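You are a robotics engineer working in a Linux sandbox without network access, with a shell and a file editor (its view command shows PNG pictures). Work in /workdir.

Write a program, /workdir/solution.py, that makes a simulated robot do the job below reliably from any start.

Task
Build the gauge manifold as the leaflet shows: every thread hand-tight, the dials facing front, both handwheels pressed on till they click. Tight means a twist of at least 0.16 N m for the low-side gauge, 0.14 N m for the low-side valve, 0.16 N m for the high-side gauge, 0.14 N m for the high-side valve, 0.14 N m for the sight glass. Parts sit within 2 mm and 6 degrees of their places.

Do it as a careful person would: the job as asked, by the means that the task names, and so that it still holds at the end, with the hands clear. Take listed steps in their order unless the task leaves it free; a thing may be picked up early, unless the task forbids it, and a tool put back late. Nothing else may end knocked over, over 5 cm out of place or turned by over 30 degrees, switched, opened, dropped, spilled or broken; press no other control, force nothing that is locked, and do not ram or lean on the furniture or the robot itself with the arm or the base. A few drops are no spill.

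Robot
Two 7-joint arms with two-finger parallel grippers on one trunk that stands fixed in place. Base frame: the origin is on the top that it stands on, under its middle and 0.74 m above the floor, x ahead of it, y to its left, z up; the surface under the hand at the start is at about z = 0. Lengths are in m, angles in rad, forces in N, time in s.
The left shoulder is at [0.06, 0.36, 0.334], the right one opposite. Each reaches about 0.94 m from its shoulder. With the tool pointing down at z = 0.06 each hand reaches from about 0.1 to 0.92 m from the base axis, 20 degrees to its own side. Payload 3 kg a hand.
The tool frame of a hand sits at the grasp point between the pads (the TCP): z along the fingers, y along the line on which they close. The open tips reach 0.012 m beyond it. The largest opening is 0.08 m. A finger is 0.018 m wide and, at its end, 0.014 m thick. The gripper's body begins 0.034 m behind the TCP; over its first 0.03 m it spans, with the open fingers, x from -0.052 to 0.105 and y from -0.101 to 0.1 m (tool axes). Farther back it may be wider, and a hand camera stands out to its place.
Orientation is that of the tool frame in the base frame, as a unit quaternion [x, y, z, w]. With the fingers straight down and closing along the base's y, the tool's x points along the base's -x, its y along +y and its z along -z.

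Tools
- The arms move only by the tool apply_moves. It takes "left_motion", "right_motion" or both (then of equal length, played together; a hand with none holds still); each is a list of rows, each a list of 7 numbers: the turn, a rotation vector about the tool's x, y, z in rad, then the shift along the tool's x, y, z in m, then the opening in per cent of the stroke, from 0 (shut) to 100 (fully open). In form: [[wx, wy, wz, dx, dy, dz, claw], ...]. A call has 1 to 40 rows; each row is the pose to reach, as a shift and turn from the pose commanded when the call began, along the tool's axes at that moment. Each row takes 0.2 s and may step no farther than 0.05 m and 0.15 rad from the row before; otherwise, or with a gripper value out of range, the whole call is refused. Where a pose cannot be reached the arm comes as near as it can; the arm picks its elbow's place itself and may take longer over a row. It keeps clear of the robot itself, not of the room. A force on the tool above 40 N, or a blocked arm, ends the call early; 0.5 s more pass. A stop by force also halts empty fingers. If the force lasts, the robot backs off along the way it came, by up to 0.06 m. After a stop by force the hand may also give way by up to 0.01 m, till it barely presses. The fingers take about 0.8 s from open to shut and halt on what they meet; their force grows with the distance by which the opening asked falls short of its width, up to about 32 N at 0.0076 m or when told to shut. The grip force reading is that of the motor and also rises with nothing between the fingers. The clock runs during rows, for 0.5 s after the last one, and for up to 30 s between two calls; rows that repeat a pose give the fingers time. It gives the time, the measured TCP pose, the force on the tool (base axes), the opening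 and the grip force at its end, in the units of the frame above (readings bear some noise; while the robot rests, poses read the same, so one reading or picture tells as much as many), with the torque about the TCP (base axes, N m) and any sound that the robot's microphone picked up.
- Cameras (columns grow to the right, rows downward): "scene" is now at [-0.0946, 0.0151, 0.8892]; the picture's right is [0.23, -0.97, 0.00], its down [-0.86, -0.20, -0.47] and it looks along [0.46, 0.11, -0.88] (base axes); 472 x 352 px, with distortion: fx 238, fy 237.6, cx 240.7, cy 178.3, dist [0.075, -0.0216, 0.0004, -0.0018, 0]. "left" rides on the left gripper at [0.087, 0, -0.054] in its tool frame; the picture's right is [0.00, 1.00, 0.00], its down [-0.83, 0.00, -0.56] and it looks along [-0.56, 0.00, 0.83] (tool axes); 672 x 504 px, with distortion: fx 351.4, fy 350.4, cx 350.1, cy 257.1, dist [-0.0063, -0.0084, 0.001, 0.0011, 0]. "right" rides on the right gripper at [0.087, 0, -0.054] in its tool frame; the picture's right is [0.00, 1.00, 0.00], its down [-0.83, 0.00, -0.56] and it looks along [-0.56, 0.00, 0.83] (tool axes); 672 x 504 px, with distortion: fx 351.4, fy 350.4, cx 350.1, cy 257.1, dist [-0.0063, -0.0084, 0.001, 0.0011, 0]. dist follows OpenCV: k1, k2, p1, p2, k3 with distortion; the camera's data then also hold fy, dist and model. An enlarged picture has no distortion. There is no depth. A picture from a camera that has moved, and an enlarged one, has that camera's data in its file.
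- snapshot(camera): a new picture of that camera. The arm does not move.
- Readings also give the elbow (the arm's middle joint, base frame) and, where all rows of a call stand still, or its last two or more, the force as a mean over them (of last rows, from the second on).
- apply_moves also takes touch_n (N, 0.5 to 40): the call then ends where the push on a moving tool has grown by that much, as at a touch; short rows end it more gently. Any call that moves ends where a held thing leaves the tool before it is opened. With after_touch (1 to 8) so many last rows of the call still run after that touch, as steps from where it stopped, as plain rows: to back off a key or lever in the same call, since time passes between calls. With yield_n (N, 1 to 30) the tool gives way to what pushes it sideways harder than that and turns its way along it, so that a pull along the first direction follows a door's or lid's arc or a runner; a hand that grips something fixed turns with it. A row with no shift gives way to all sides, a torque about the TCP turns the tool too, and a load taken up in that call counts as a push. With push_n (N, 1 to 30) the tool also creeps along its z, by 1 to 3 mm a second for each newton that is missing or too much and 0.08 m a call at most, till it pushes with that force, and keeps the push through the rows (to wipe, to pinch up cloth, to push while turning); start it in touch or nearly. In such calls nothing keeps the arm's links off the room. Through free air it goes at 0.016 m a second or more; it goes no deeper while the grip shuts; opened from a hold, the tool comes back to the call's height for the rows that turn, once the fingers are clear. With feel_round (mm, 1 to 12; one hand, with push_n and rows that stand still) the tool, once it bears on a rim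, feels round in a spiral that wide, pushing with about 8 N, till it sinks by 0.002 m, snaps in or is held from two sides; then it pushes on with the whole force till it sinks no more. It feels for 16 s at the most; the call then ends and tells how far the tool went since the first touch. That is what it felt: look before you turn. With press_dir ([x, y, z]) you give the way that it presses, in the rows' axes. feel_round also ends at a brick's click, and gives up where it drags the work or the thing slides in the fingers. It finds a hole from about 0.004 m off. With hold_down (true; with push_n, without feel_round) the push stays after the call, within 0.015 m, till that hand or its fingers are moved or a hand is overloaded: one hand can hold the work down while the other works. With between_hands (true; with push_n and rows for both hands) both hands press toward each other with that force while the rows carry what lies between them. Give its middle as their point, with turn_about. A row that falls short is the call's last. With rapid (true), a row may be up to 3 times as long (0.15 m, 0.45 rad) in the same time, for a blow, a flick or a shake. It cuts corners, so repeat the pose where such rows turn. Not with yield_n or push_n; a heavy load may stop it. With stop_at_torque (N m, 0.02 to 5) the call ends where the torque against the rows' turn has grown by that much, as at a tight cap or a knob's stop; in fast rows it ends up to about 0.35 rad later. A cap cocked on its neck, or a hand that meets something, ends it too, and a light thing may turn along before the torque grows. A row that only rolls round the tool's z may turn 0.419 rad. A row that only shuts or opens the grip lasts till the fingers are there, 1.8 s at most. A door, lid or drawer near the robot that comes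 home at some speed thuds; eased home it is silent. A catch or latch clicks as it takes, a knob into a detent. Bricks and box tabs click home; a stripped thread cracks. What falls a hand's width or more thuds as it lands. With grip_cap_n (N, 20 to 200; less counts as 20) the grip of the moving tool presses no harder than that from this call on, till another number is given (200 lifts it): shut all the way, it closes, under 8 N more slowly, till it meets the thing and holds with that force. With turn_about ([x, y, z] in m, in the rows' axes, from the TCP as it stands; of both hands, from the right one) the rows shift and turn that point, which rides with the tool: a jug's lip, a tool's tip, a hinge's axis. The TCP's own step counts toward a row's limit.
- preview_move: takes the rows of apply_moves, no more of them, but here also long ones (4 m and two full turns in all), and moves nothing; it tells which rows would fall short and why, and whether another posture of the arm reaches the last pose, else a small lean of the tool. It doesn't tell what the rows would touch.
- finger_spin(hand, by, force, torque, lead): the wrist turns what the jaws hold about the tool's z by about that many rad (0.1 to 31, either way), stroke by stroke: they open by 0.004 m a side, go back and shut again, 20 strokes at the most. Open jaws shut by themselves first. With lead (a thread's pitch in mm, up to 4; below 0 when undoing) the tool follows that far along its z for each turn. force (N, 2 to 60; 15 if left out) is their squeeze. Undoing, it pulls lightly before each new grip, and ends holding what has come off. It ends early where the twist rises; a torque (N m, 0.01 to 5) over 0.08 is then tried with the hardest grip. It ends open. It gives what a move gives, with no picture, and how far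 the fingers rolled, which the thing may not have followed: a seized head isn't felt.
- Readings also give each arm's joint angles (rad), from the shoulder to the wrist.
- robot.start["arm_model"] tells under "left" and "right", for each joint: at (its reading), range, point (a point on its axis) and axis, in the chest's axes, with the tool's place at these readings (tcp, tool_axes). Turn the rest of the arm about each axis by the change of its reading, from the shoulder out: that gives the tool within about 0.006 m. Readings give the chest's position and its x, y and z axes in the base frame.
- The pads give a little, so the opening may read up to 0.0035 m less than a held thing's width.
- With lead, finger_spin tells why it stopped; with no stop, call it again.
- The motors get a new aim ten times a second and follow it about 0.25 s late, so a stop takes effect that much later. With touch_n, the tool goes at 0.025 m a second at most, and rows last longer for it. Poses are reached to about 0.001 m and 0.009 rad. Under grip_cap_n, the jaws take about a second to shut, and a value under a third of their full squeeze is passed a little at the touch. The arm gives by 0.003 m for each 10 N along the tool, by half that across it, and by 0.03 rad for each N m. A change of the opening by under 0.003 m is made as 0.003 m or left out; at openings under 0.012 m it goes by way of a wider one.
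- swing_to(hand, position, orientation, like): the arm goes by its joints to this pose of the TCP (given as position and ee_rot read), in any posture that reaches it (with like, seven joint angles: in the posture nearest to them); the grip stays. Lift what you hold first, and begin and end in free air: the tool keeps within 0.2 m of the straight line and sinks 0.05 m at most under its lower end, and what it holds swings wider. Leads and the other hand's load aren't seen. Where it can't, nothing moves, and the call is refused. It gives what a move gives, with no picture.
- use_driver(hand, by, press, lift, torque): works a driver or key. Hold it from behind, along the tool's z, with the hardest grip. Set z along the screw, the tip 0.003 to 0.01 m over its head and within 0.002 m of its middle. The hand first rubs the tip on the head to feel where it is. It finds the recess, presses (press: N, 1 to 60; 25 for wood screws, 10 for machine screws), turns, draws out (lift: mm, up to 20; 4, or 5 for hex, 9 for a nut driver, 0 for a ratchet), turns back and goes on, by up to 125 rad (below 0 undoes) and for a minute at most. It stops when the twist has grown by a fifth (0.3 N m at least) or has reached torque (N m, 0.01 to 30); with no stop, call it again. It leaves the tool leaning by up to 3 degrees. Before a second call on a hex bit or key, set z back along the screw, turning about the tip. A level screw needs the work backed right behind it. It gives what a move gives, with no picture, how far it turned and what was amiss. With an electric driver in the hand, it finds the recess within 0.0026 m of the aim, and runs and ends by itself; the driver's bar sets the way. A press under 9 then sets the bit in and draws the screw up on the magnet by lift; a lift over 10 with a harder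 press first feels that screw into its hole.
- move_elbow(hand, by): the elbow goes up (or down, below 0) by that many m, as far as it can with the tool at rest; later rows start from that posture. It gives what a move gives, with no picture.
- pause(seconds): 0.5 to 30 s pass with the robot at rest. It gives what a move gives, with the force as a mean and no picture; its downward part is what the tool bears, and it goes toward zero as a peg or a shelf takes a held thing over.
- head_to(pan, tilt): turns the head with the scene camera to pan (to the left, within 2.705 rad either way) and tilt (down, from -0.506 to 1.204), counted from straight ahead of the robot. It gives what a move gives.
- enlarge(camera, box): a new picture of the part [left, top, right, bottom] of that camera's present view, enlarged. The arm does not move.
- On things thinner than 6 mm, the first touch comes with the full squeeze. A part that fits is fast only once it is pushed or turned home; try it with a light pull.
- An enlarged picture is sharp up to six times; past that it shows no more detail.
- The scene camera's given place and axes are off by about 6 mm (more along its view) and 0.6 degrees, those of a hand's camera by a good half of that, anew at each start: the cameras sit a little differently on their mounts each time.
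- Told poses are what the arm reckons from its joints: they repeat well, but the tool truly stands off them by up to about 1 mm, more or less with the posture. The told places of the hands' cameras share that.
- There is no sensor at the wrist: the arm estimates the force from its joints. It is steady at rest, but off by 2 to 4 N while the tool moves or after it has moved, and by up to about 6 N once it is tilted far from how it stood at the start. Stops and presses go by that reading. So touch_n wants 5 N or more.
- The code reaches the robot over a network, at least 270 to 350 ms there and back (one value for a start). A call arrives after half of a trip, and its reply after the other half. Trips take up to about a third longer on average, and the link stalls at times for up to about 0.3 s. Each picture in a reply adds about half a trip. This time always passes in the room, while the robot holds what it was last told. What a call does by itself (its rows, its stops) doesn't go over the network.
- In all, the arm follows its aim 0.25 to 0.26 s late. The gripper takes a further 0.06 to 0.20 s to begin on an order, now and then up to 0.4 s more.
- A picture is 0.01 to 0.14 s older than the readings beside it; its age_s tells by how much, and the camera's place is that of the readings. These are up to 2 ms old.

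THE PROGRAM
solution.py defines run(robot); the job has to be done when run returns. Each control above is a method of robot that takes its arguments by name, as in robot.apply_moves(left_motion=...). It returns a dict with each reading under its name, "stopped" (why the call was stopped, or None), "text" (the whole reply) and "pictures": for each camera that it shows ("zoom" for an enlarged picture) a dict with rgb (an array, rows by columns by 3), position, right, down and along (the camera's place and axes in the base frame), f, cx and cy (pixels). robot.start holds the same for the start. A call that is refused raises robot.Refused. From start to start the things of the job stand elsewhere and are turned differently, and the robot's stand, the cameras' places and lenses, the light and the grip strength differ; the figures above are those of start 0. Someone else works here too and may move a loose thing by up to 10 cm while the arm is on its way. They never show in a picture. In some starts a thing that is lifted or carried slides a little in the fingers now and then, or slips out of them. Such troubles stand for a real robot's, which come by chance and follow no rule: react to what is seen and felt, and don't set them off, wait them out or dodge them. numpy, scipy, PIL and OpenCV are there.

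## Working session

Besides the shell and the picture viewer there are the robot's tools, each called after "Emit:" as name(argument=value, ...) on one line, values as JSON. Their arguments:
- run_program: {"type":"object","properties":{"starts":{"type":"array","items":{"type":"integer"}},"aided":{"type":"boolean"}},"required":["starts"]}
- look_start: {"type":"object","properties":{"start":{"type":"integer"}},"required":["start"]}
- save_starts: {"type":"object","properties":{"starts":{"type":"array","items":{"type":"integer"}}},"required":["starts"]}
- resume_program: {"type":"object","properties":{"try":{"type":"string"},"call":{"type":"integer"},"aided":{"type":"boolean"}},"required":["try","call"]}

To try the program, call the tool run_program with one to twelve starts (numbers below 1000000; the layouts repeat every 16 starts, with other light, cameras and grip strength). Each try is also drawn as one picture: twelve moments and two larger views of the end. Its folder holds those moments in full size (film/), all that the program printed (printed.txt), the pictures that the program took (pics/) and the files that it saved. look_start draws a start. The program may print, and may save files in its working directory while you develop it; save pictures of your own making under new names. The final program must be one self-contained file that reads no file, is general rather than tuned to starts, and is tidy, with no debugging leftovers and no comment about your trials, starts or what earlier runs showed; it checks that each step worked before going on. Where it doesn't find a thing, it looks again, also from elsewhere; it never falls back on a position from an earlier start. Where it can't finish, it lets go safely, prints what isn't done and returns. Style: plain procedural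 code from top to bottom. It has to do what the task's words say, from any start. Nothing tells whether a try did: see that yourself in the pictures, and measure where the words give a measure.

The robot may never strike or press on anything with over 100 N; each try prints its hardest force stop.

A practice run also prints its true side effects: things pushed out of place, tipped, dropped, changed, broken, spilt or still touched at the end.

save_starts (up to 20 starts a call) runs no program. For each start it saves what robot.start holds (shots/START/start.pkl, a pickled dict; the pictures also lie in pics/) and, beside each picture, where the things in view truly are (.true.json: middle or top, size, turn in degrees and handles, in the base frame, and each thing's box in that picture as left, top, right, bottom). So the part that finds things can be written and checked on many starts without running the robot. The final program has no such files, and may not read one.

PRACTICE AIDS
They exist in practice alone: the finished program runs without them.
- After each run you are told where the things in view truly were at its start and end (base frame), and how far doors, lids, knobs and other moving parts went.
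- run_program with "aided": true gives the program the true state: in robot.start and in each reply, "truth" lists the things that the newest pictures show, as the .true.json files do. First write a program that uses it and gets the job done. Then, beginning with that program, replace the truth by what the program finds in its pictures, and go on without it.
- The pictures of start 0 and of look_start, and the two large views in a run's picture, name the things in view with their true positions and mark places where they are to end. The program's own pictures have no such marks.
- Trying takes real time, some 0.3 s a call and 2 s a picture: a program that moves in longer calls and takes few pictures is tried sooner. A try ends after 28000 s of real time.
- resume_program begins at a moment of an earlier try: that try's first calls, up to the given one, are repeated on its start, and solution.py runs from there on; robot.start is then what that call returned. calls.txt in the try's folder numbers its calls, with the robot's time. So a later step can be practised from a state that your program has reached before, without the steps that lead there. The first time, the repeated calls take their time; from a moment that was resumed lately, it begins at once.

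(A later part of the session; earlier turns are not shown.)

Emit:
run_program(starts=[130,131,133,135,136,138,139,141,142,143,145])

```text
start 130: the program ran to its end; ended at 1010 s after 510 calls; force stops 0; side effects: none; picture: runs/037_start130/film.png
truly, at the start (base frame, m): sight glass middle [0.432, -0.032, 0.011], turned 29.0 degrees; low-side valve middle [0.18, 0.143, 0.011], turned -13.0 degrees; high-side valve middle [0.253, 0.087, 0.011], turned -124.0 degrees; low-side handwheel middle [0.175, 0.057, 0.008], turned 66.0 degrees; high-side handwheel middle [0.261, -0.004, 0.008], turned -40.0 degrees; low-side gauge middle [0.452, 0.194, 0.013], turned 169.0 degrees; high-side gauge middle [0.41, -0.125, 0.052], turned -90.0 degrees; leaflet middle [0.612, 0.015, 0.133], turned -88.0 degrees; green coupling middle [0.307, -0.277, 0.008], turned -173.0 degrees; blue coupling middle [0.352, -0.362, 0.008], turned -173.0 degrees; red coupling middle [0.262, -0.342, 0.008], turned -173.0 degrees; yellow coupling middle [0.217, -0.232, 0.008], turned -173.0 degrees; hose chart middle [0.639, -0.55, 0.133], turned -90.0 degrees
truly, at the end (base frame, m): sight glass middle [0.355, 0.07, 0.048], turned 113.0 degrees; high-side valve middle [0.355, -0.048, 0.056], turned 23.0 degrees; low-side handwheel middle [0.355, 0.188, 0.074], turned 46.0 degrees; high-side handwheel middle [0.355, -0.048, 0.074], turned 43.0 degrees; low-side gauge middle [0.355, 0.122, 0.082], turned -89.0 degrees; high-side gauge middle [0.355, 0.018, 0.082], turned -89.0 degrees
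The gauge manifold is built.

start 131: the program ran to its end; ended at 1403 s after 704 calls; force stops 0; side effects: none; picture: runs/037_start131/film.png
truly, at the start (base frame, m): sight glass middle [0.49, -0.138, 0.011], turned -42.0 degrees; low-side valve middle [0.448, 0.062, 0.011], turned -89.0 degrees; high-side valve middle [0.464, -0.018, 0.011], turned 168.0 degrees; low-side handwheel middle [0.193, 0.174, 0.008], turned -111.0 degrees; high-side handwheel middle [0.234, 0.102, 0.008], turned 88.0 degrees; low-side gauge middle [0.41, 0.315, 0.052], turned -90.0 degrees; high-side gauge middle [0.435, -0.002, 0.026], turned -28.0 degrees; leaflet middle [0.616, 0.132, 0.133], turned -90.0 degrees; blue coupling middle [0.352, -0.312, 0.008], turned -173.0 degrees; green coupling middle [0.307, -0.227, 0.008], turned -173.0 degrees; hose chart middle [0.639, -0.5, 0.133], turned -90.0 degrees; red coupling middle [0.262, -0.292, 0.008], turned -173.0 degrees; yellow coupling middle [0.217, -0.182, 0.008], turned -173.0 degrees
truly, at the end (base frame, m): sight glass middle [0.355, 0.12, 0.048], turned 177.0 degrees; high-side valve middle [0.355, 0.002, 0.056], turned 95.0 degrees; low-side handwheel middle [0.355, 0.238, 0.074], turned -98.0 degrees; high-side handwheel middle [0.355, 0.002, 0.074], turned 64.0 degrees; low-side gauge middle [0.355, 0.172, 0.082], turned -89.0 degrees; high-side gauge middle [0.355, 0.068, 0.082], turned -89.0 degrees
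sight glass - it slipped out of the fingers
high-side valve - it is no longer where it was
high-side valve - it is no longer where it was
high-side valve - it slipped out of the fingers
high-side gauge - it slipped out of the fingers
The gauge manifold is built.

start 133: the program ran to its end; ended at 1097 s after 515 calls; force stops 1, the hardest at 40 N; side effects: none; picture: runs/037_start133/film.png
truly, at the start (base frame, m): sight glass middle [0.174, -0.078, 0.011], turned 156.0 degrees; low-side valve middle [0.304, 0.002, 0.013], turned 161.0 degrees; high-side valve middle [0.144, -0.206, 0.011], turned 145.0 degrees; low-side handwheel middle [0.262, 0.163, 0.008], turned -41.0 degrees; high-side handwheel middle [0.226, 0.058, 0.008], turned 73.0 degrees; low-side gauge middle [0.442, 0.082, 0.013], turned 159.0 degrees; high-side gauge middle [0.453, -0.05, 0.013], turned 142.0 degrees; leaflet middle [0.632, 0.028, 0.133], turned -90.0 degrees; hose chart middle [0.639, -0.55, 0.133], turned -90.0 degrees; blue coupling middle [0.352, -0.363, 0.008], turned -173.0 degrees; green coupling middle [0.307, -0.278, 0.008], turned -173.0 degrees
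truly, at the end (base frame, m): sight glass middle [0.355, 0.07, 0.048], turned -112.0 degrees; high-side valve middle [0.355, -0.048, 0.056], turned -164.0 degrees; low-side handwheel middle [0.355, 0.188, 0.074], turned 55.0 degrees; high-side handwheel middle [0.355, -0.048, 0.074], turned 80.0 degrees; low-side gauge middle [0.355, 0.122, 0.082], turned -89.0 degrees; high-side gauge middle [0.355, 0.018, 0.082], turned -89.0 degrees
The gauge manifold is built.

start 135: the program ran to its end; ended at 1229 s after 612 calls; force stops 0; side effects: none; picture: runs/037_start135/film.png
truly, at the start (base frame, m): sight glass middle [0.471, 0.068, 0.011], turned 120.0 degrees; low-side valve middle [0.191, 0.088, 0.011], turned -85.0 degrees; high-side valve middle [0.295, -0.068, 0.011], turned 141.0 degrees; low-side handwheel middle [0.213, 0.182, 0.008], turned 93.0 degrees; high-side handwheel middle [0.216, -0.023, 0.008], turned -13.0 degrees; low-side gauge middle [0.406, 0.309, 0.013], turned -118.0 degrees; high-side gauge middle [0.41, -0.125, 0.052], turned -90.0 degrees; leaflet middle [0.615, 0.124, 0.133], turned -88.0 degrees; hose chart middle [0.639, -0.55, 0.133], turned -90.0 degrees; blue coupling middle [0.352, -0.362, 0.008], turned -173.0 degrees
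truly, at the end (base frame, m): sight glass middle [0.355, 0.07, 0.048], turned -168.0 degrees; high-side valve middle [0.355, -0.048, 0.056], turned -131.0 degrees; low-side handwheel middle [0.355, 0.188, 0.074], turned 86.0 degrees; high-side handwheel middle [0.355, -0.048, 0.074], turned 26.0 degrees; low-side gauge middle [0.355, 0.122, 0.082], turned -89.0 degrees; high-side gauge middle [0.355, 0.018, 0.082], turned -89.0 degrees
low-side valve - it slipped out of the fingers
low-side valve - it slipped out of the fingers
The gauge manifold is built.

start 136: the program ran to its end; ended at 1259 s after 618 calls; force stops 0; side effects: none; picture: runs/037_start136/film.png
truly, at the start (base frame, m): sight glass middle [0.366, -0.163, 0.011], turned -138.0 degrees; low-side valve middle [0.34, 0.368, 0.011], turned -178.0 degrees; high-side valve middle [0.416, 0.243, 0.011], turned 13.0 degrees; low-side handwheel middle [0.258, 0.21, 0.008], turned -82.0 degrees; high-side handwheel middle [0.273, 0.037, 0.008], turned 9.0 degrees; low-side gauge middle [0.41, 0.315, 0.052], turned -90.0 degrees; high-side gauge middle [0.43, -0.047, 0.046], turned 94.0 degrees; leaflet middle [0.593, 0.173, 0.133], turned -97.0 degrees; blue coupling middle [0.352, -0.312, 0.008], turned -173.0 degrees; green coupling middle [0.307, -0.227, 0.008], turned -173.0 degrees; red coupling middle [0.262, -0.292, 0.008], turned -173.0 degrees; hose chart middle [0.639, -0.5, 0.133], turned -90.0 degrees; yellow coupling middle [0.217, -0.182, 0.008], turned -173.0 degrees
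truly, at the end (base frame, m): sight glass middle [0.355, 0.12, 0.048], turned -51.0 degrees; low-side valve middle [0.355, 0.238, 0.056], turned -178.0 degrees; high-side valve middle [0.355, 0.002, 0.056], turned 170.0 degrees; low-side handwheel middle [0.355, 0.238, 0.074], turned -76.0 degrees; high-side handwheel middle [0.355, 0.002, 0.074], turned 130.0 degrees; low-side gauge middle [0.355, 0.172, 0.082], turned -89.0 degrees; high-side gauge middle [0.355, 0.068, 0.082], turned -89.0 degrees
low-side valve - it slipped out of the fingers
low-side gauge - it slipped out of the fingers
The gauge manifold is built.

start 138: the program ran to its end; ended at 1271 s after 603 calls; force stops 0; side effects: none; picture: runs/037_start138/film.png
truly, at the start (base frame, m): sight glass middle [0.389, 0.022, 0.011], turned -121.0 degrees; low-side valve middle [0.259, 0.164, 0.011], turned 77.0 degrees; high-side valve middle [0.367, -0.099, 0.011], turned 56.0 degrees; low-side handwheel middle [0.155, 0.032, 0.008], turned -101.0 degrees; high-side handwheel middle [0.168, -0.045, 0.008], turned -159.0 degrees; low-side gauge middle [0.363, 0.119, 0.019], turned 150.0 degrees; high-side gauge middle [0.344, -0.203, 0.046], turned -176.0 degrees; leaflet middle [0.556, -0.036, 0.133], turned -97.0 degrees; hose chart middle [0.589, -0.6, 0.133], turned -90.0 degrees; blue coupling middle [0.302, -0.412, 0.008], turned -173.0 degrees
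truly, at the end (base frame, m): sight glass middle [0.305, 0.02, 0.048], turned -174.0 degrees; high-side valve middle [0.305, -0.098, 0.056], turned 109.0 degrees; low-side handwheel middle [0.305, 0.138, 0.074], turned 178.0 degrees; high-side handwheel middle [0.305, -0.098, 0.074], turned -77.0 degrees; low-side gauge middle [0.305, 0.072, 0.082], turned -89.0 degrees; high-side gauge middle [0.305, -0.032, 0.082], turned -89.0 degrees
high-side valve - it slipped out of the fingers
low-side gauge - it slipped out of the fingers
The gauge manifold is built.

start 139: the program ran to its end; ended at 1149 s after 599 calls; force stops 0; side effects: none; picture: runs/037_start139/film.png
truly, at the start (base frame, m): sight glass middle [0.334, 0.068, 0.011], turned 170.0 degrees; low-side valve middle [0.065, 0.127, 0.011], turned -87.0 degrees; high-side valve middle [0.12, 0.059, 0.011], turned 170.0 degrees; low-side handwheel middle [0.156, 0.173, 0.008], turned 159.0 degrees; high-side handwheel middle [0.146, -0.02, 0.008], turned 14.0 degrees; low-side gauge middle [0.295, 0.28, 0.046], turned -54.0 degrees; high-side gauge middle [0.31, -0.075, 0.052], turned -90.0 degrees; leaflet middle [0.5, 0.193, 0.133], turned -91.0 degrees; hose chart middle [0.539, -0.5, 0.133], turned -90.0 degrees
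truly, at the end (base frame, m): sight glass middle [0.255, 0.12, 0.048], turned -33.0 degrees; high-side valve middle [0.255, 0.002, 0.056], turned 44.0 degrees; low-side handwheel middle [0.255, 0.238, 0.074], turned 151.0 degrees; high-side handwheel middle [0.255, 0.002, 0.074], turned 6.0 degrees; low-side gauge middle [0.255, 0.172, 0.082], turned -89.0 degrees; high-side gauge middle [0.255, 0.068, 0.082], turned -89.0 degrees
low-side valve - it is no longer where it was
The gauge manifold is built.

start 141: the program ran to its end; ended at 1292 s after 620 calls; force stops 0; side effects: none; picture: runs/037_start141/film.png
truly, at the start (base frame, m): sight glass middle [0.295, -0.268, 0.011], turned -24.0 degrees; low-side valve middle [0.367, 0.046, 0.011], turned 153.0 degrees; high-side valve middle [0.089, -0.036, 0.011], turned 111.0 degrees; low-side handwheel middle [0.15, 0.127, 0.008], turned -100.0 degrees; high-side handwheel middle [0.18, -0.019, 0.008], turned -130.0 degrees; low-side gauge middle [0.36, 0.215, 0.052], turned -90.0 degrees; high-side gauge middle [0.358, -0.111, 0.013], turned -1.0 degrees; leaflet middle [0.55, -0.028, 0.133], turned -89.0 degrees; hose chart middle [0.589, -0.6, 0.133], turned -90.0 degrees; blue coupling middle [0.302, -0.412, 0.008], turned -173.0 degrees; green coupling middle [0.257, -0.327, 0.008], turned -173.0 degrees
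truly, at the end (base frame, m): sight glass middle [0.305, 0.02, 0.048], turned 180.0 degrees; high-side valve middle [0.305, -0.098, 0.056], turned 50.0 degrees; low-side handwheel middle [0.305, 0.138, 0.074], turned 164.0 degrees; high-side handwheel middle [0.305, -0.098, 0.074], turned -75.0 degrees; low-side gauge middle [0.305, 0.072, 0.082], turned -89.0 degrees; high-side gauge middle [0.305, -0.032, 0.082], turned -89.0 degrees
low-side valve - it is no longer where it was
high-side gauge - the hand could not get to it
The gauge manifold is built.

start 142: the program ran to its end; ended at 1247 s after 598 calls; force stops 0; side effects: none; picture: runs/037_start142/film.png
truly, at the start (base frame, m): sight glass middle [0.243, 0.15, 0.011], turned 179.0 degrees; low-side valve middle [0.355, 0.123, 0.014], turned 4.0 degrees; high-side valve middle [0.232, -0.118, 0.011], turned 144.0 degrees; low-side handwheel middle [0.156, 0.131, 0.008], turned 134.0 degrees; high-side handwheel middle [0.134, -0.014, 0.008], turned -101.0 degrees; low-side gauge middle [0.36, 0.215, 0.052], turned -90.0 degrees; high-side gauge middle [0.38, -0.126, 0.013], turned 111.0 degrees; leaflet middle [0.567, 0.046, 0.133], turned -87.0 degrees; hose chart middle [0.589, -0.6, 0.133], turned -90.0 degrees; blue coupling middle [0.302, -0.413, 0.008], turned -173.0 degrees
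truly, at the end (base frame, m): sight glass middle [0.305, 0.02, 0.048], turned -124.0 degrees; high-side valve middle [0.305, -0.098, 0.056], turned -137.0 degrees; low-side handwheel middle [0.305, 0.138, 0.074], turned 66.0 degrees; high-side handwheel middle [0.305, -0.098, 0.074], turned -75.0 degrees; low-side gauge middle [0.305, 0.072, 0.082], turned -89.0 degrees; high-side gauge middle [0.305, -0.032, 0.082], turned -89.0 degrees
sight glass - it slipped out of the fingers
high-side gauge - it slipped out of the fingers
high-side gauge - it slipped out of the fingers
The gauge manifold is built.

start 143: the program ran to its end; ended at 1105 s after 565 calls; force stops 0; side effects: none; picture: runs/037_start143/film.png
truly, at the start (base frame, m): sight glass middle [0.315, -0.217, 0.011], turned 59.0 degrees; low-side valve middle [0.446, 0.083, 0.011], turned 1.0 degrees; high-side valve middle [0.251, 0.152, 0.011], turned -179.0 degrees; low-side handwheel middle [0.131, 0.122, 0.008], turned -162.0 degrees; high-side handwheel middle [0.209, 0.02, 0.008], turned 59.0 degrees; low-side gauge middle [0.409, 0.381, 0.013], turned 113.0 degrees; high-side gauge middle [0.41, -0.125, 0.052], turned -90.0 degrees; leaflet middle [0.621, 0.112, 0.133], turned -93.0 degrees; blue coupling middle [0.352, -0.363, 0.008], turned -173.0 degrees; green coupling middle [0.307, -0.278, 0.008], turned -173.0 degrees; red coupling middle [0.262, -0.343, 0.008], turned -173.0 degrees; yellow coupling middle [0.217, -0.233, 0.008], turned -173.0 degrees; hose chart middle [0.639, -0.55, 0.133], turned -90.0 degrees
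truly, at the end (base frame, m): sight glass middle [0.355, 0.07, 0.048], turned -91.0 degrees; low-side valve middle [0.355, 0.188, 0.056], turned 23.0 degrees; high-side valve middle [0.355, -0.048, 0.056], turned 54.0 degrees; low-side handwheel middle [0.355, 0.188, 0.074], turned 109.0 degrees; high-side handwheel middle [0.355, -0.048, 0.074], turned 7.0 degrees; low-side gauge middle [0.355, 0.122, 0.082], turned -89.0 degrees; high-side gauge middle [0.355, 0.018, 0.082], turned -89.0 degrees
sight glass - it slipped out of the fingers
The gauge manifold is built.

start 145: the program ran to its end; ended at 1146 s after 554 calls; force stops 0; side effects: none; picture: runs/037_start145/film.png
truly, at the start (base frame, m): sight glass middle [0.481, 0.068, 0.011], turned -56.0 degrees; low-side valve middle [0.384, 0.365, 0.011], turned 171.0 degrees; high-side valve middle [0.114, -0.098, 0.011], turned 180.0 degrees; low-side handwheel middle [0.184, 0.122, 0.008], turned -94.0 degrees; high-side handwheel middle [0.227, -0.027, 0.008], turned 101.0 degrees; low-side gauge middle [0.439, 0.188, 0.013], turned -116.0 degrees; high-side gauge middle [0.41, -0.125, 0.052], turned -90.0 degrees; leaflet middle [0.621, 0.032, 0.133], turned -90.0 degrees; hose chart middle [0.639, -0.55, 0.133], turned -90.0 degrees; blue coupling middle [0.352, -0.363, 0.008], turned -173.0 degrees; green coupling middle [0.307, -0.278, 0.008], turned -173.0 degrees; red coupling middle [0.262, -0.343, 0.008], turned -173.0 degrees
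truly, at the end (base frame, m): sight glass middle [0.355, 0.07, 0.048], turned 20.0 degrees; low-side valve middle [0.355, 0.188, 0.056], turned 62.0 degrees; high-side valve middle [0.355, -0.048, 0.056], turned 50.0 degrees; low-side handwheel middle [0.355, 0.188, 0.074], turned -86.0 degrees; high-side handwheel middle [0.355, -0.048, 0.074], turned 108.0 degrees; low-side gauge middle [0.355, 0.122, 0.082], turned -89.0 degrees; high-side gauge middle [0.355, 0.018, 0.082], turned -89.0 degrees
The gauge manifold is built.
```

```bash
cd /workdir && cmp solution.py runs/037_start130/solution.py && echo same && python - <<'E'
import cv2,glob,json,numpy as np
tiles=[]
for d in sorted(glob.glob('runs/037_*')):
    fs=sorted(glob.glob(d+'/pics/*_zoom.png'))
    f=cv2.imread(d+'/film.png'); a=cv2.resize(f[600:,52:588],(322,240)); b=cv2.resize(cv2.imread(fs[-1]),(320,240))
    t=np.hstack([cv2.resize(cv2.imread(sorted(glob.glob(d+'/film/*'))[-1]),(322,240)),b]); cv2.putText(t,d[-3:],(4,22),0,0.8,(0,255,255),2); tiles.append(t)
tiles.append(tiles[0]*0)
cv2.imwrite('tmp/a.png',np.vstack([np.hstack(tiles[i:i+3]) for i in range(0,12,3)]))
E
```

```text
same
```

View /workdir/tmp/a.png

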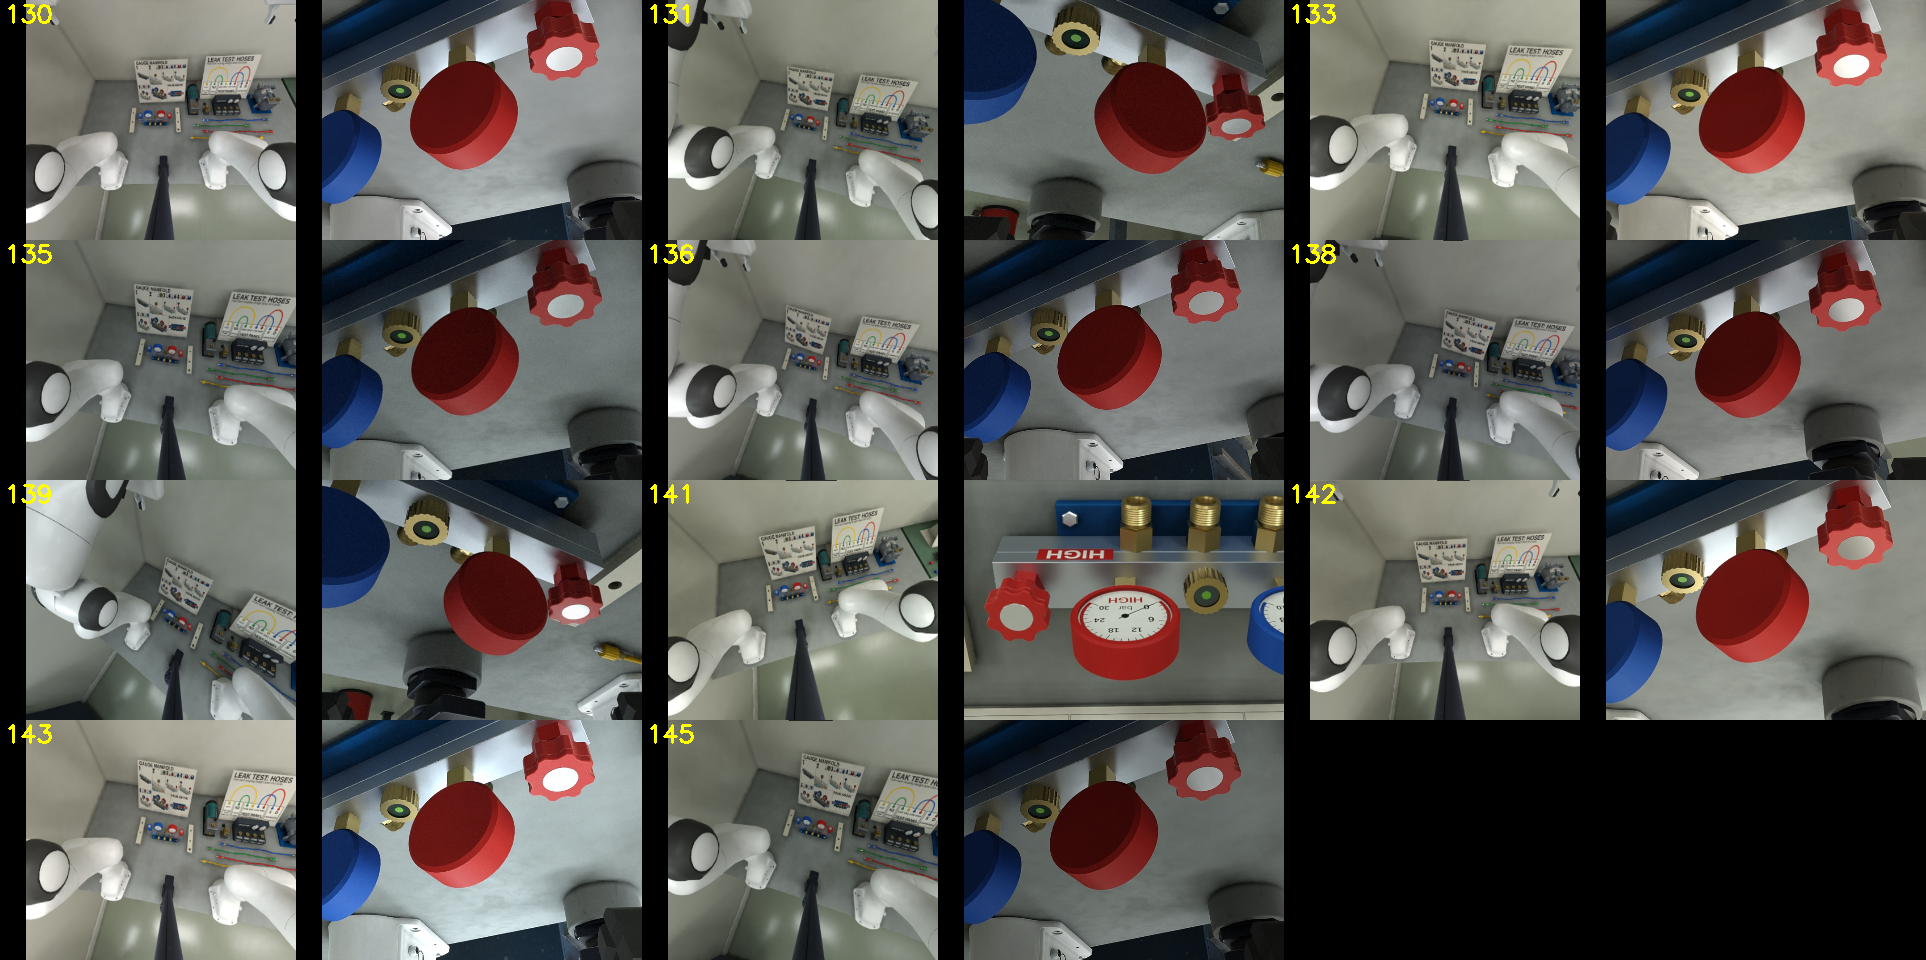

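Emit:
run_program(starts=[160,164,166,169,172,208,212,214,217,220])

```text
start 160: the program ran to its end; ended at 1205 s after 576 calls; force stops 1, the hardest at 49 N; side effects: none; picture: runs/038_start160/film.png
truly, at the start (base frame, m): sight glass middle [0.256, -0.192, 0.011], turned -19.0 degrees; low-side valve middle [0.349, 0.123, 0.011], turned -58.0 degrees; high-side valve middle [0.106, 0.148, 0.011], turned -44.0 degrees; low-side handwheel middle [0.129, 0.219, 0.008], turned -48.0 degrees; high-side handwheel middle [0.145, 0.016, 0.008], turned 65.0 degrees; low-side gauge middle [0.389, 0.4, 0.013], turned 67.0 degrees; high-side gauge middle [0.323, -0.028, 0.013], turned -110.0 degrees; leaflet middle [0.518, 0.118, 0.133], turned -88.0 degrees; hose chart middle [0.539, -0.5, 0.133], turned -90.0 degrees; blue coupling middle [0.252, -0.313, 0.008], turned -173.0 degrees; green coupling middle [0.207, -0.228, 0.008], turned -173.0 degrees
truly, at the end (base frame, m): sight glass middle [0.255, 0.12, 0.048], turned 142.0 degrees; high-side valve middle [0.255, 0.002, 0.056], turned 46.0 degrees; low-side handwheel middle [0.255, 0.238, 0.074], turned -69.0 degrees; high-side handwheel middle [0.255, 0.002, 0.074], turned 132.0 degrees; low-side gauge middle [0.255, 0.172, 0.082], turned -89.0 degrees; high-side gauge middle [0.255, 0.068, 0.082], turned -89.0 degrees
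low-side valve - it slipped out of the fingers
The gauge manifold is built.

start 164: the program ran to its end; ended at 1172 s after 602 calls; force stops 0; side effects: none; picture: runs/038_start164/film.png
truly, at the start (base frame, m): sight glass middle [0.243, -0.004, 0.011], turned 21.0 degrees; low-side valve middle [0.164, 0.191, 0.011], turned 127.0 degrees; high-side valve middle [0.452, -0.002, 0.011], turned 118.0 degrees; low-side handwheel middle [0.201, 0.106, 0.008], turned -106.0 degrees; high-side handwheel middle [0.221, -0.127, 0.008], turned -77.0 degrees; low-side gauge middle [0.41, 0.165, 0.052], turned -90.0 degrees; high-side gauge middle [0.399, -0.172, 0.046], turned -81.0 degrees; leaflet middle [0.613, -0.076, 0.133], turned -89.0 degrees; green coupling middle [0.307, -0.377, 0.008], turned -173.0 degrees; blue coupling middle [0.352, -0.462, 0.008], turned -173.0 degrees; red coupling middle [0.262, -0.442, 0.008], turned -173.0 degrees; yellow coupling middle [0.217, -0.332, 0.008], turned -173.0 degrees
truly, at the end (base frame, m): sight glass middle [0.355, -0.03, 0.048], turned -88.0 degrees; high-side valve middle [0.355, -0.148, 0.056], turned -175.0 degrees; low-side handwheel middle [0.355, 0.088, 0.074], turned -132.0 degrees; high-side handwheel middle [0.355, -0.148, 0.074], turned -100.0 degrees; low-side gauge middle [0.355, 0.022, 0.082], turned -89.0 degrees; high-side gauge middle [0.355, -0.082, 0.082], turned -89.0 degrees
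sight glass - it slipped out of the fingers
The gauge manifold is built.

start 166: the program ran to its end; ended at 1380 s after 688 calls; force stops 0; side effects: none; picture: runs/038_start166/film.png
truly, at the start (base frame, m): sight glass middle [0.306, 0.045, 0.011], turned -80.0 degrees; low-side valve middle [0.136, 0.131, 0.011], turned 136.0 degrees; high-side valve middle [0.427, 0.061, 0.011], turned -147.0 degrees; low-side handwheel middle [0.255, 0.208, 0.008], turned 102.0 degrees; high-side handwheel middle [0.223, 0.079, 0.008], turned -153.0 degrees; low-side gauge middle [0.404, 0.33, 0.046], turned 104.0 degrees; high-side gauge middle [0.41, -0.025, 0.052], turned -90.0 degrees; leaflet middle [0.598, 0.124, 0.133], turned -88.0 degrees; green coupling middle [0.307, -0.177, 0.008], turned -173.0 degrees; blue coupling middle [0.352, -0.262, 0.008], turned -173.0 degrees; red coupling middle [0.262, -0.242, 0.008], turned -173.0 degrees; yellow coupling middle [0.217, -0.132, 0.008], turned -173.0 degrees; hose chart middle [0.639, -0.45, 0.133], turned -90.0 degrees
truly, at the end (base frame, m): sight glass middle [0.355, 0.17, 0.048], turned -112.0 degrees; high-side valve middle [0.355, 0.052, 0.056], turned -148.0 degrees; low-side handwheel middle [0.355, 0.288, 0.074], turned 90.0 degrees; high-side handwheel middle [0.355, 0.052, 0.074], turned -108.0 degrees; low-side gauge middle [0.355, 0.222, 0.082], turned -89.0 degrees; high-side gauge middle [0.355, 0.118, 0.082], turned -89.0 degrees
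low-side valve - the hand could not get to it
high-side valve - it slipped out of the fingers
The gauge manifold is built.

start 169: the program ran to its end; ended at 1141 s after 597 calls; force stops 0; side effects: none; picture: runs/038_start169/film.png
truly, at the start (base frame, m): sight glass middle [0.352, -0.032, 0.011], turned -21.0 degrees; low-side valve middle [0.248, 0.323, 0.011], turned -179.0 degrees; high-side valve middle [0.075, -0.145, 0.011], turned 64.0 degrees; low-side handwheel middle [0.118, 0.15, 0.008], turned -75.0 degrees; high-side handwheel middle [0.104, 0.0, 0.008], turned -108.0 degrees; low-side gauge middle [0.306, 0.232, 0.046], turned 105.0 degrees; high-side gauge middle [0.31, -0.125, 0.052], turned -90.0 degrees; leaflet middle [0.527, 0.066, 0.133], turned -90.0 degrees; hose chart middle [0.539, -0.55, 0.133], turned -90.0 degrees; blue coupling middle [0.252, -0.362, 0.008], turned -173.0 degrees; green coupling middle [0.207, -0.277, 0.008], turned -173.0 degrees; red coupling middle [0.162, -0.342, 0.008], turned -173.0 degrees
truly, at the end (base frame, m): sight glass middle [0.255, 0.07, 0.048], turned 68.0 degrees; high-side valve middle [0.255, -0.048, 0.056], turned 47.0 degrees; low-side handwheel middle [0.255, 0.188, 0.074], turned -170.0 degrees; high-side handwheel middle [0.255, -0.048, 0.074], turned -89.0 degrees; low-side gauge middle [0.255, 0.122, 0.082], turned -89.0 degrees; high-side gauge middle [0.255, 0.018, 0.082], turned -89.0 degrees
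The gauge manifold is built.

start 172: the program ran to its end; ended at 1051 s after 504 calls; force stops 0; side effects: none; picture: runs/038_start172/film.png
truly, at the start (base frame, m): sight glass middle [0.212, -0.149, 0.011], turned -130.0 degrees; low-side valve middle [0.258, 0.204, 0.011], turned -156.0 degrees; high-side valve middle [0.288, 0.077, 0.011], turned -153.0 degrees; low-side handwheel middle [0.204, 0.087, 0.008], turned -69.0 degrees; high-side handwheel middle [0.246, -0.052, 0.008], turned 85.0 degrees; low-side gauge middle [0.425, 0.177, 0.014], turned 98.0 degrees; high-side gauge middle [0.415, -0.051, 0.013], turned -40.0 degrees; leaflet middle [0.616, 0.007, 0.133], turned -93.0 degrees; hose chart middle [0.639, -0.55, 0.133], turned -90.0 degrees; blue coupling middle [0.352, -0.362, 0.008], turned -173.0 degrees; green coupling middle [0.307, -0.277, 0.008], turned -173.0 degrees
truly, at the end (base frame, m): sight glass middle [0.355, 0.07, 0.048], turned -69.0 degrees; high-side valve middle [0.355, -0.048, 0.056], turned 56.0 degrees; low-side handwheel middle [0.355, 0.188, 0.074], turned -30.0 degrees; high-side handwheel middle [0.355, -0.048, 0.074], turned 76.0 degrees; low-side gauge middle [0.355, 0.122, 0.082], turned -89.0 degrees; high-side gauge middle [0.355, 0.018, 0.082], turned -89.0 degrees
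The gauge manifold is built.

start 208: the program ran to its end; ended at 1254 s after 557 calls; force stops 1, the hardest at 40 N; side effects: none; picture: runs/038_start208/film.png
truly, at the start (base frame, m): sight glass middle [0.256, -0.192, 0.011], turned -19.0 degrees; low-side valve middle [0.349, 0.123, 0.011], turned -58.0 degrees; high-side valve middle [0.106, 0.148, 0.011], turned -44.0 degrees; low-side handwheel middle [0.129, 0.219, 0.008], turned -48.0 degrees; high-side handwheel middle [0.145, 0.016, 0.008], turned 65.0 degrees; low-side gauge middle [0.389, 0.4, 0.013], turned 67.0 degrees; high-side gauge middle [0.323, -0.028, 0.013], turned -110.0 degrees; leaflet middle [0.518, 0.118, 0.133], turned -88.0 degrees; hose chart middle [0.539, -0.5, 0.133], turned -90.0 degrees
truly, at the end (base frame, m): sight glass middle [0.255, 0.12, 0.048], turned 122.0 degrees; low-side valve middle [0.255, 0.238, 0.056], turned -40.0 degrees; high-side valve middle [0.255, 0.002, 0.056], turned 41.0 degrees; low-side handwheel middle [0.255, 0.238, 0.074], turned -57.0 degrees; high-side handwheel middle [0.255, 0.002, 0.074], turned 102.0 degrees; low-side gauge middle [0.255, 0.172, 0.082], turned -89.0 degrees; high-side gauge middle [0.255, 0.068, 0.082], turned -88.0 degrees
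The gauge manifold is built.

start 212: the program ran to its end; ended at 1214 s after 598 calls; force stops 0; side effects: none; picture: runs/038_start212/film.png
truly, at the start (base frame, m): sight glass middle [0.243, -0.004, 0.011], turned 21.0 degrees; low-side valve middle [0.164, 0.191, 0.011], turned 127.0 degrees; high-side valve middle [0.452, -0.002, 0.011], turned 118.0 degrees; low-side handwheel middle [0.201, 0.106, 0.008], turned -106.0 degrees; high-side handwheel middle [0.221, -0.127, 0.008], turned -77.0 degrees; low-side gauge middle [0.41, 0.165, 0.052], turned -90.0 degrees; high-side gauge middle [0.399, -0.172, 0.046], turned -81.0 degrees; leaflet middle [0.613, -0.076, 0.133], turned -89.0 degrees; blue coupling middle [0.352, -0.463, 0.008], turned -173.0 degrees; hose chart middle [0.639, -0.65, 0.133], turned -90.0 degrees; green coupling middle [0.307, -0.378, 0.008], turned -173.0 degrees; red coupling middle [0.262, -0.443, 0.008], turned -173.0 degrees
truly, at the end (base frame, m): sight glass middle [0.355, -0.03, 0.048], turned 9.0 degrees; high-side valve middle [0.355, -0.148, 0.056], turned 179.0 degrees; low-side handwheel middle [0.355, 0.088, 0.074], turned -115.0 degrees; high-side handwheel middle [0.355, -0.148, 0.074], turned -98.0 degrees; low-side gauge middle [0.355, 0.022, 0.082], turned -89.0 degrees; high-side gauge middle [0.355, -0.082, 0.082], turned -89.0 degrees
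The gauge manifold is built.

start 214: the program ran to its end; ended at 1180 s after 603 calls; force stops 0; side effects: none; picture: runs/038_start214/film.png
truly, at the start (base frame, m): sight glass middle [0.306, 0.044, 0.011], turned -80.0 degrees; low-side valve middle [0.136, 0.131, 0.011], turned 136.0 degrees; high-side valve middle [0.427, 0.061, 0.011], turned -147.0 degrees; low-side handwheel middle [0.255, 0.208, 0.008], turned 102.0 degrees; high-side handwheel middle [0.223, 0.079, 0.008], turned -153.0 degrees; low-side gauge middle [0.404, 0.33, 0.046], turned 104.0 degrees; high-side gauge middle [0.41, -0.025, 0.052], turned -90.0 degrees; leaflet middle [0.598, 0.123, 0.133], turned -88.0 degrees; hose chart middle [0.639, -0.45, 0.133], turned -90.0 degrees; blue coupling middle [0.352, -0.263, 0.008], turned -173.0 degrees; green coupling middle [0.307, -0.178, 0.008], turned -173.0 degrees
truly, at the end (base frame, m): sight glass middle [0.355, 0.17, 0.048], turned -108.0 degrees; high-side valve middle [0.355, 0.052, 0.056], turned -75.0 degrees; low-side handwheel middle [0.355, 0.288, 0.074], turned 79.0 degrees; high-side handwheel middle [0.355, 0.052, 0.074], turned -162.0 degrees; low-side gauge middle [0.355, 0.222, 0.082], turned -89.0 degrees; high-side gauge middle [0.355, 0.118, 0.082], turned -89.0 degrees
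high-side valve - it slipped out of the fingers
The gauge manifold is built.

start 217: the program ran to its end; ended at 1290 s after 638 calls; force stops 0; side effects: none; picture: runs/038_start217/film.png
truly, at the start (base frame, m): sight glass middle [0.352, -0.032, 0.011], turned -21.0 degrees; low-side valve middle [0.248, 0.323, 0.011], turned -179.0 degrees; high-side valve middle [0.075, -0.145, 0.011], turned 64.0 degrees; low-side handwheel middle [0.118, 0.15, 0.008], turned -75.0 degrees; high-side handwheel middle [0.104, 0.0, 0.008], turned -108.0 degrees; low-side gauge middle [0.306, 0.232, 0.046], turned 105.0 degrees; high-side gauge middle [0.31, -0.125, 0.052], turned -90.0 degrees; leaflet middle [0.527, 0.066, 0.133], turned -90.0 degrees; hose chart middle [0.539, -0.55, 0.133], turned -90.0 degrees; blue coupling middle [0.252, -0.362, 0.008], turned -173.0 degrees; green coupling middle [0.207, -0.277, 0.008], turned -173.0 degrees; red coupling middle [0.162, -0.342, 0.008], turned -173.0 degrees; yellow coupling middle [0.117, -0.232, 0.008], turned -173.0 degrees
truly, at the end (base frame, m): sight glass middle [0.255, 0.07, 0.048], turned -28.0 degrees; high-side valve middle [0.255, -0.048, 0.056], turned 29.0 degrees; low-side handwheel middle [0.255, 0.188, 0.074], turned -139.0 degrees; high-side handwheel middle [0.255, -0.048, 0.074], turned -85.0 degrees; low-side gauge middle [0.255, 0.122, 0.082], turned -89.0 degrees; high-side gauge middle [0.255, 0.018, 0.082], turned -89.0 degrees
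sight glass - it slipped out of the fingers
sight glass - it slipped out of the fingers
The gauge manifold is built.

start 220: the program ran to its end; ended at 1145 s after 521 calls; force stops 1, the hardest at 40 N; side effects: none; picture: runs/038_start220/film.png
truly, at the start (base frame, m): sight glass middle [0.212, -0.149, 0.011], turned -130.0 degrees; low-side valve middle [0.258, 0.204, 0.011], turned -156.0 degrees; high-side valve middle [0.288, 0.077, 0.011], turned -153.0 degrees; low-side handwheel middle [0.204, 0.087, 0.008], turned -69.0 degrees; high-side handwheel middle [0.246, -0.052, 0.008], turned 85.0 degrees; low-side gauge middle [0.425, 0.177, 0.014], turned 98.0 degrees; high-side gauge middle [0.415, -0.051, 0.013], turned -40.0 degrees; leaflet middle [0.616, 0.007, 0.133], turned -93.0 degrees; hose chart middle [0.639, -0.55, 0.133], turned -90.0 degrees; blue coupling middle [0.352, -0.362, 0.008], turned -173.0 degrees; green coupling middle [0.307, -0.277, 0.008], turned -173.0 degrees
truly, at the end (base frame, m): sight glass middle [0.355, 0.07, 0.048], turned 172.0 degrees; low-side valve middle [0.355, 0.188, 0.056], turned -40.0 degrees; high-side valve middle [0.355, -0.048, 0.056], turned 64.0 degrees; low-side handwheel middle [0.355, 0.188, 0.074], turned -105.0 degrees; high-side handwheel middle [0.355, -0.048, 0.074], turned 91.0 degrees; low-side gauge middle [0.355, 0.122, 0.082], turned -89.0 degrees; high-side gauge middle [0.355, 0.018, 0.082], turned -89.0 degrees
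The gauge manifold is built.
```

```bash
cd /workdir && cmp solution.py runs/038_start220/solution.py && cmp solution.py runs/037_start130/solution.py && echo same file
cat runs/03[78]_*/printed.txt | sed 's/.* - //' | sort | uniq -c; echo "tries with slips: $(grep -l slipped runs/03[78]_*/printed.txt | wc -l)"
python - <<'E'
import cv2,glob,numpy as np
tiles=[]
for d in sorted(glob.glob('runs/038_*')):
    fs=sorted(glob.glob(d+'/pics/*_zoom.png'))
    t=np.hstack([cv2.resize(cv2.imread(sorted(glob.glob(d+'/film/*'))[-1]),(322,240)),cv2.resize(cv2.imread(fs[-1]),(320,240))]); cv2.putText(t,d[-3:],(4,22),0,0.8,(0,255,255),2); tiles.append(t)
tiles+=[tiles[0]*0]*2
cv2.imwrite('tmp/a.png',np.vstack([np.hstack(tiles[i:i+3]) for i in range(0,12,3)]))
E
```

```text
same file
     21 The gauge manifold is built.
      4 it is no longer where it was
     19 it slipped out of the fingers
      2 the hand could not get to it
tries with slips: 11
```

View /workdir/tmp/a.png

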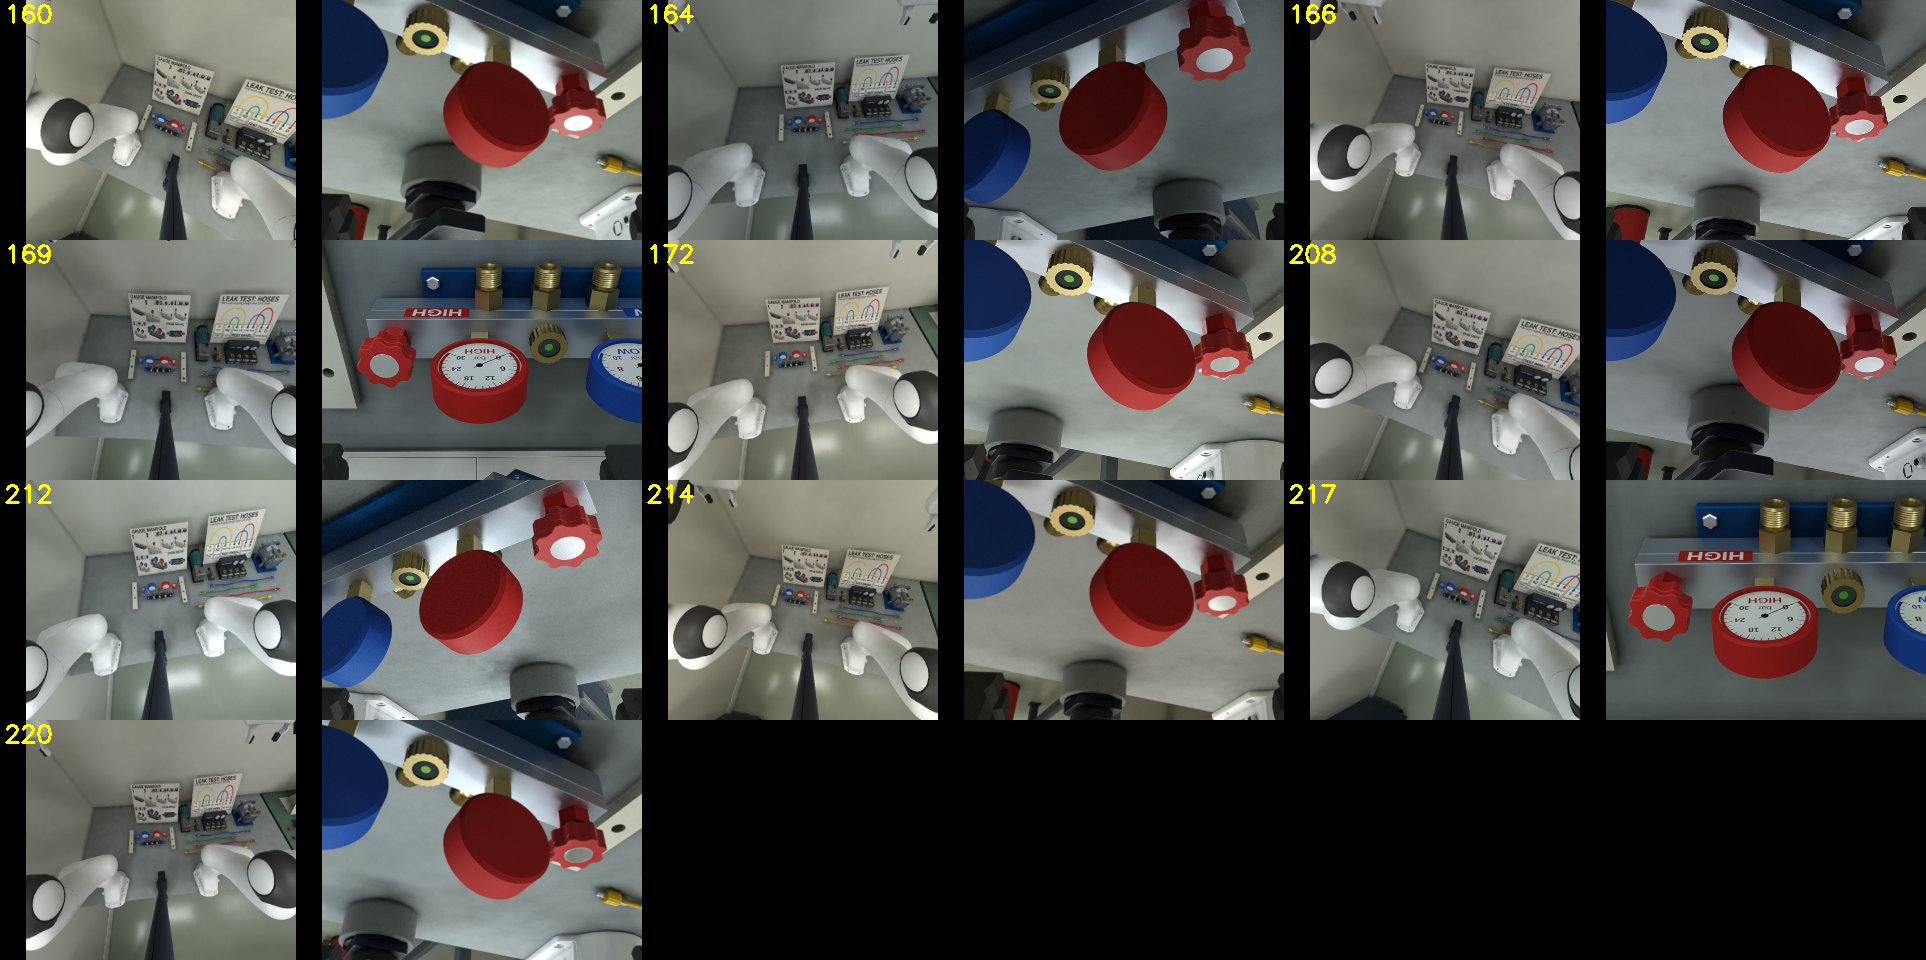

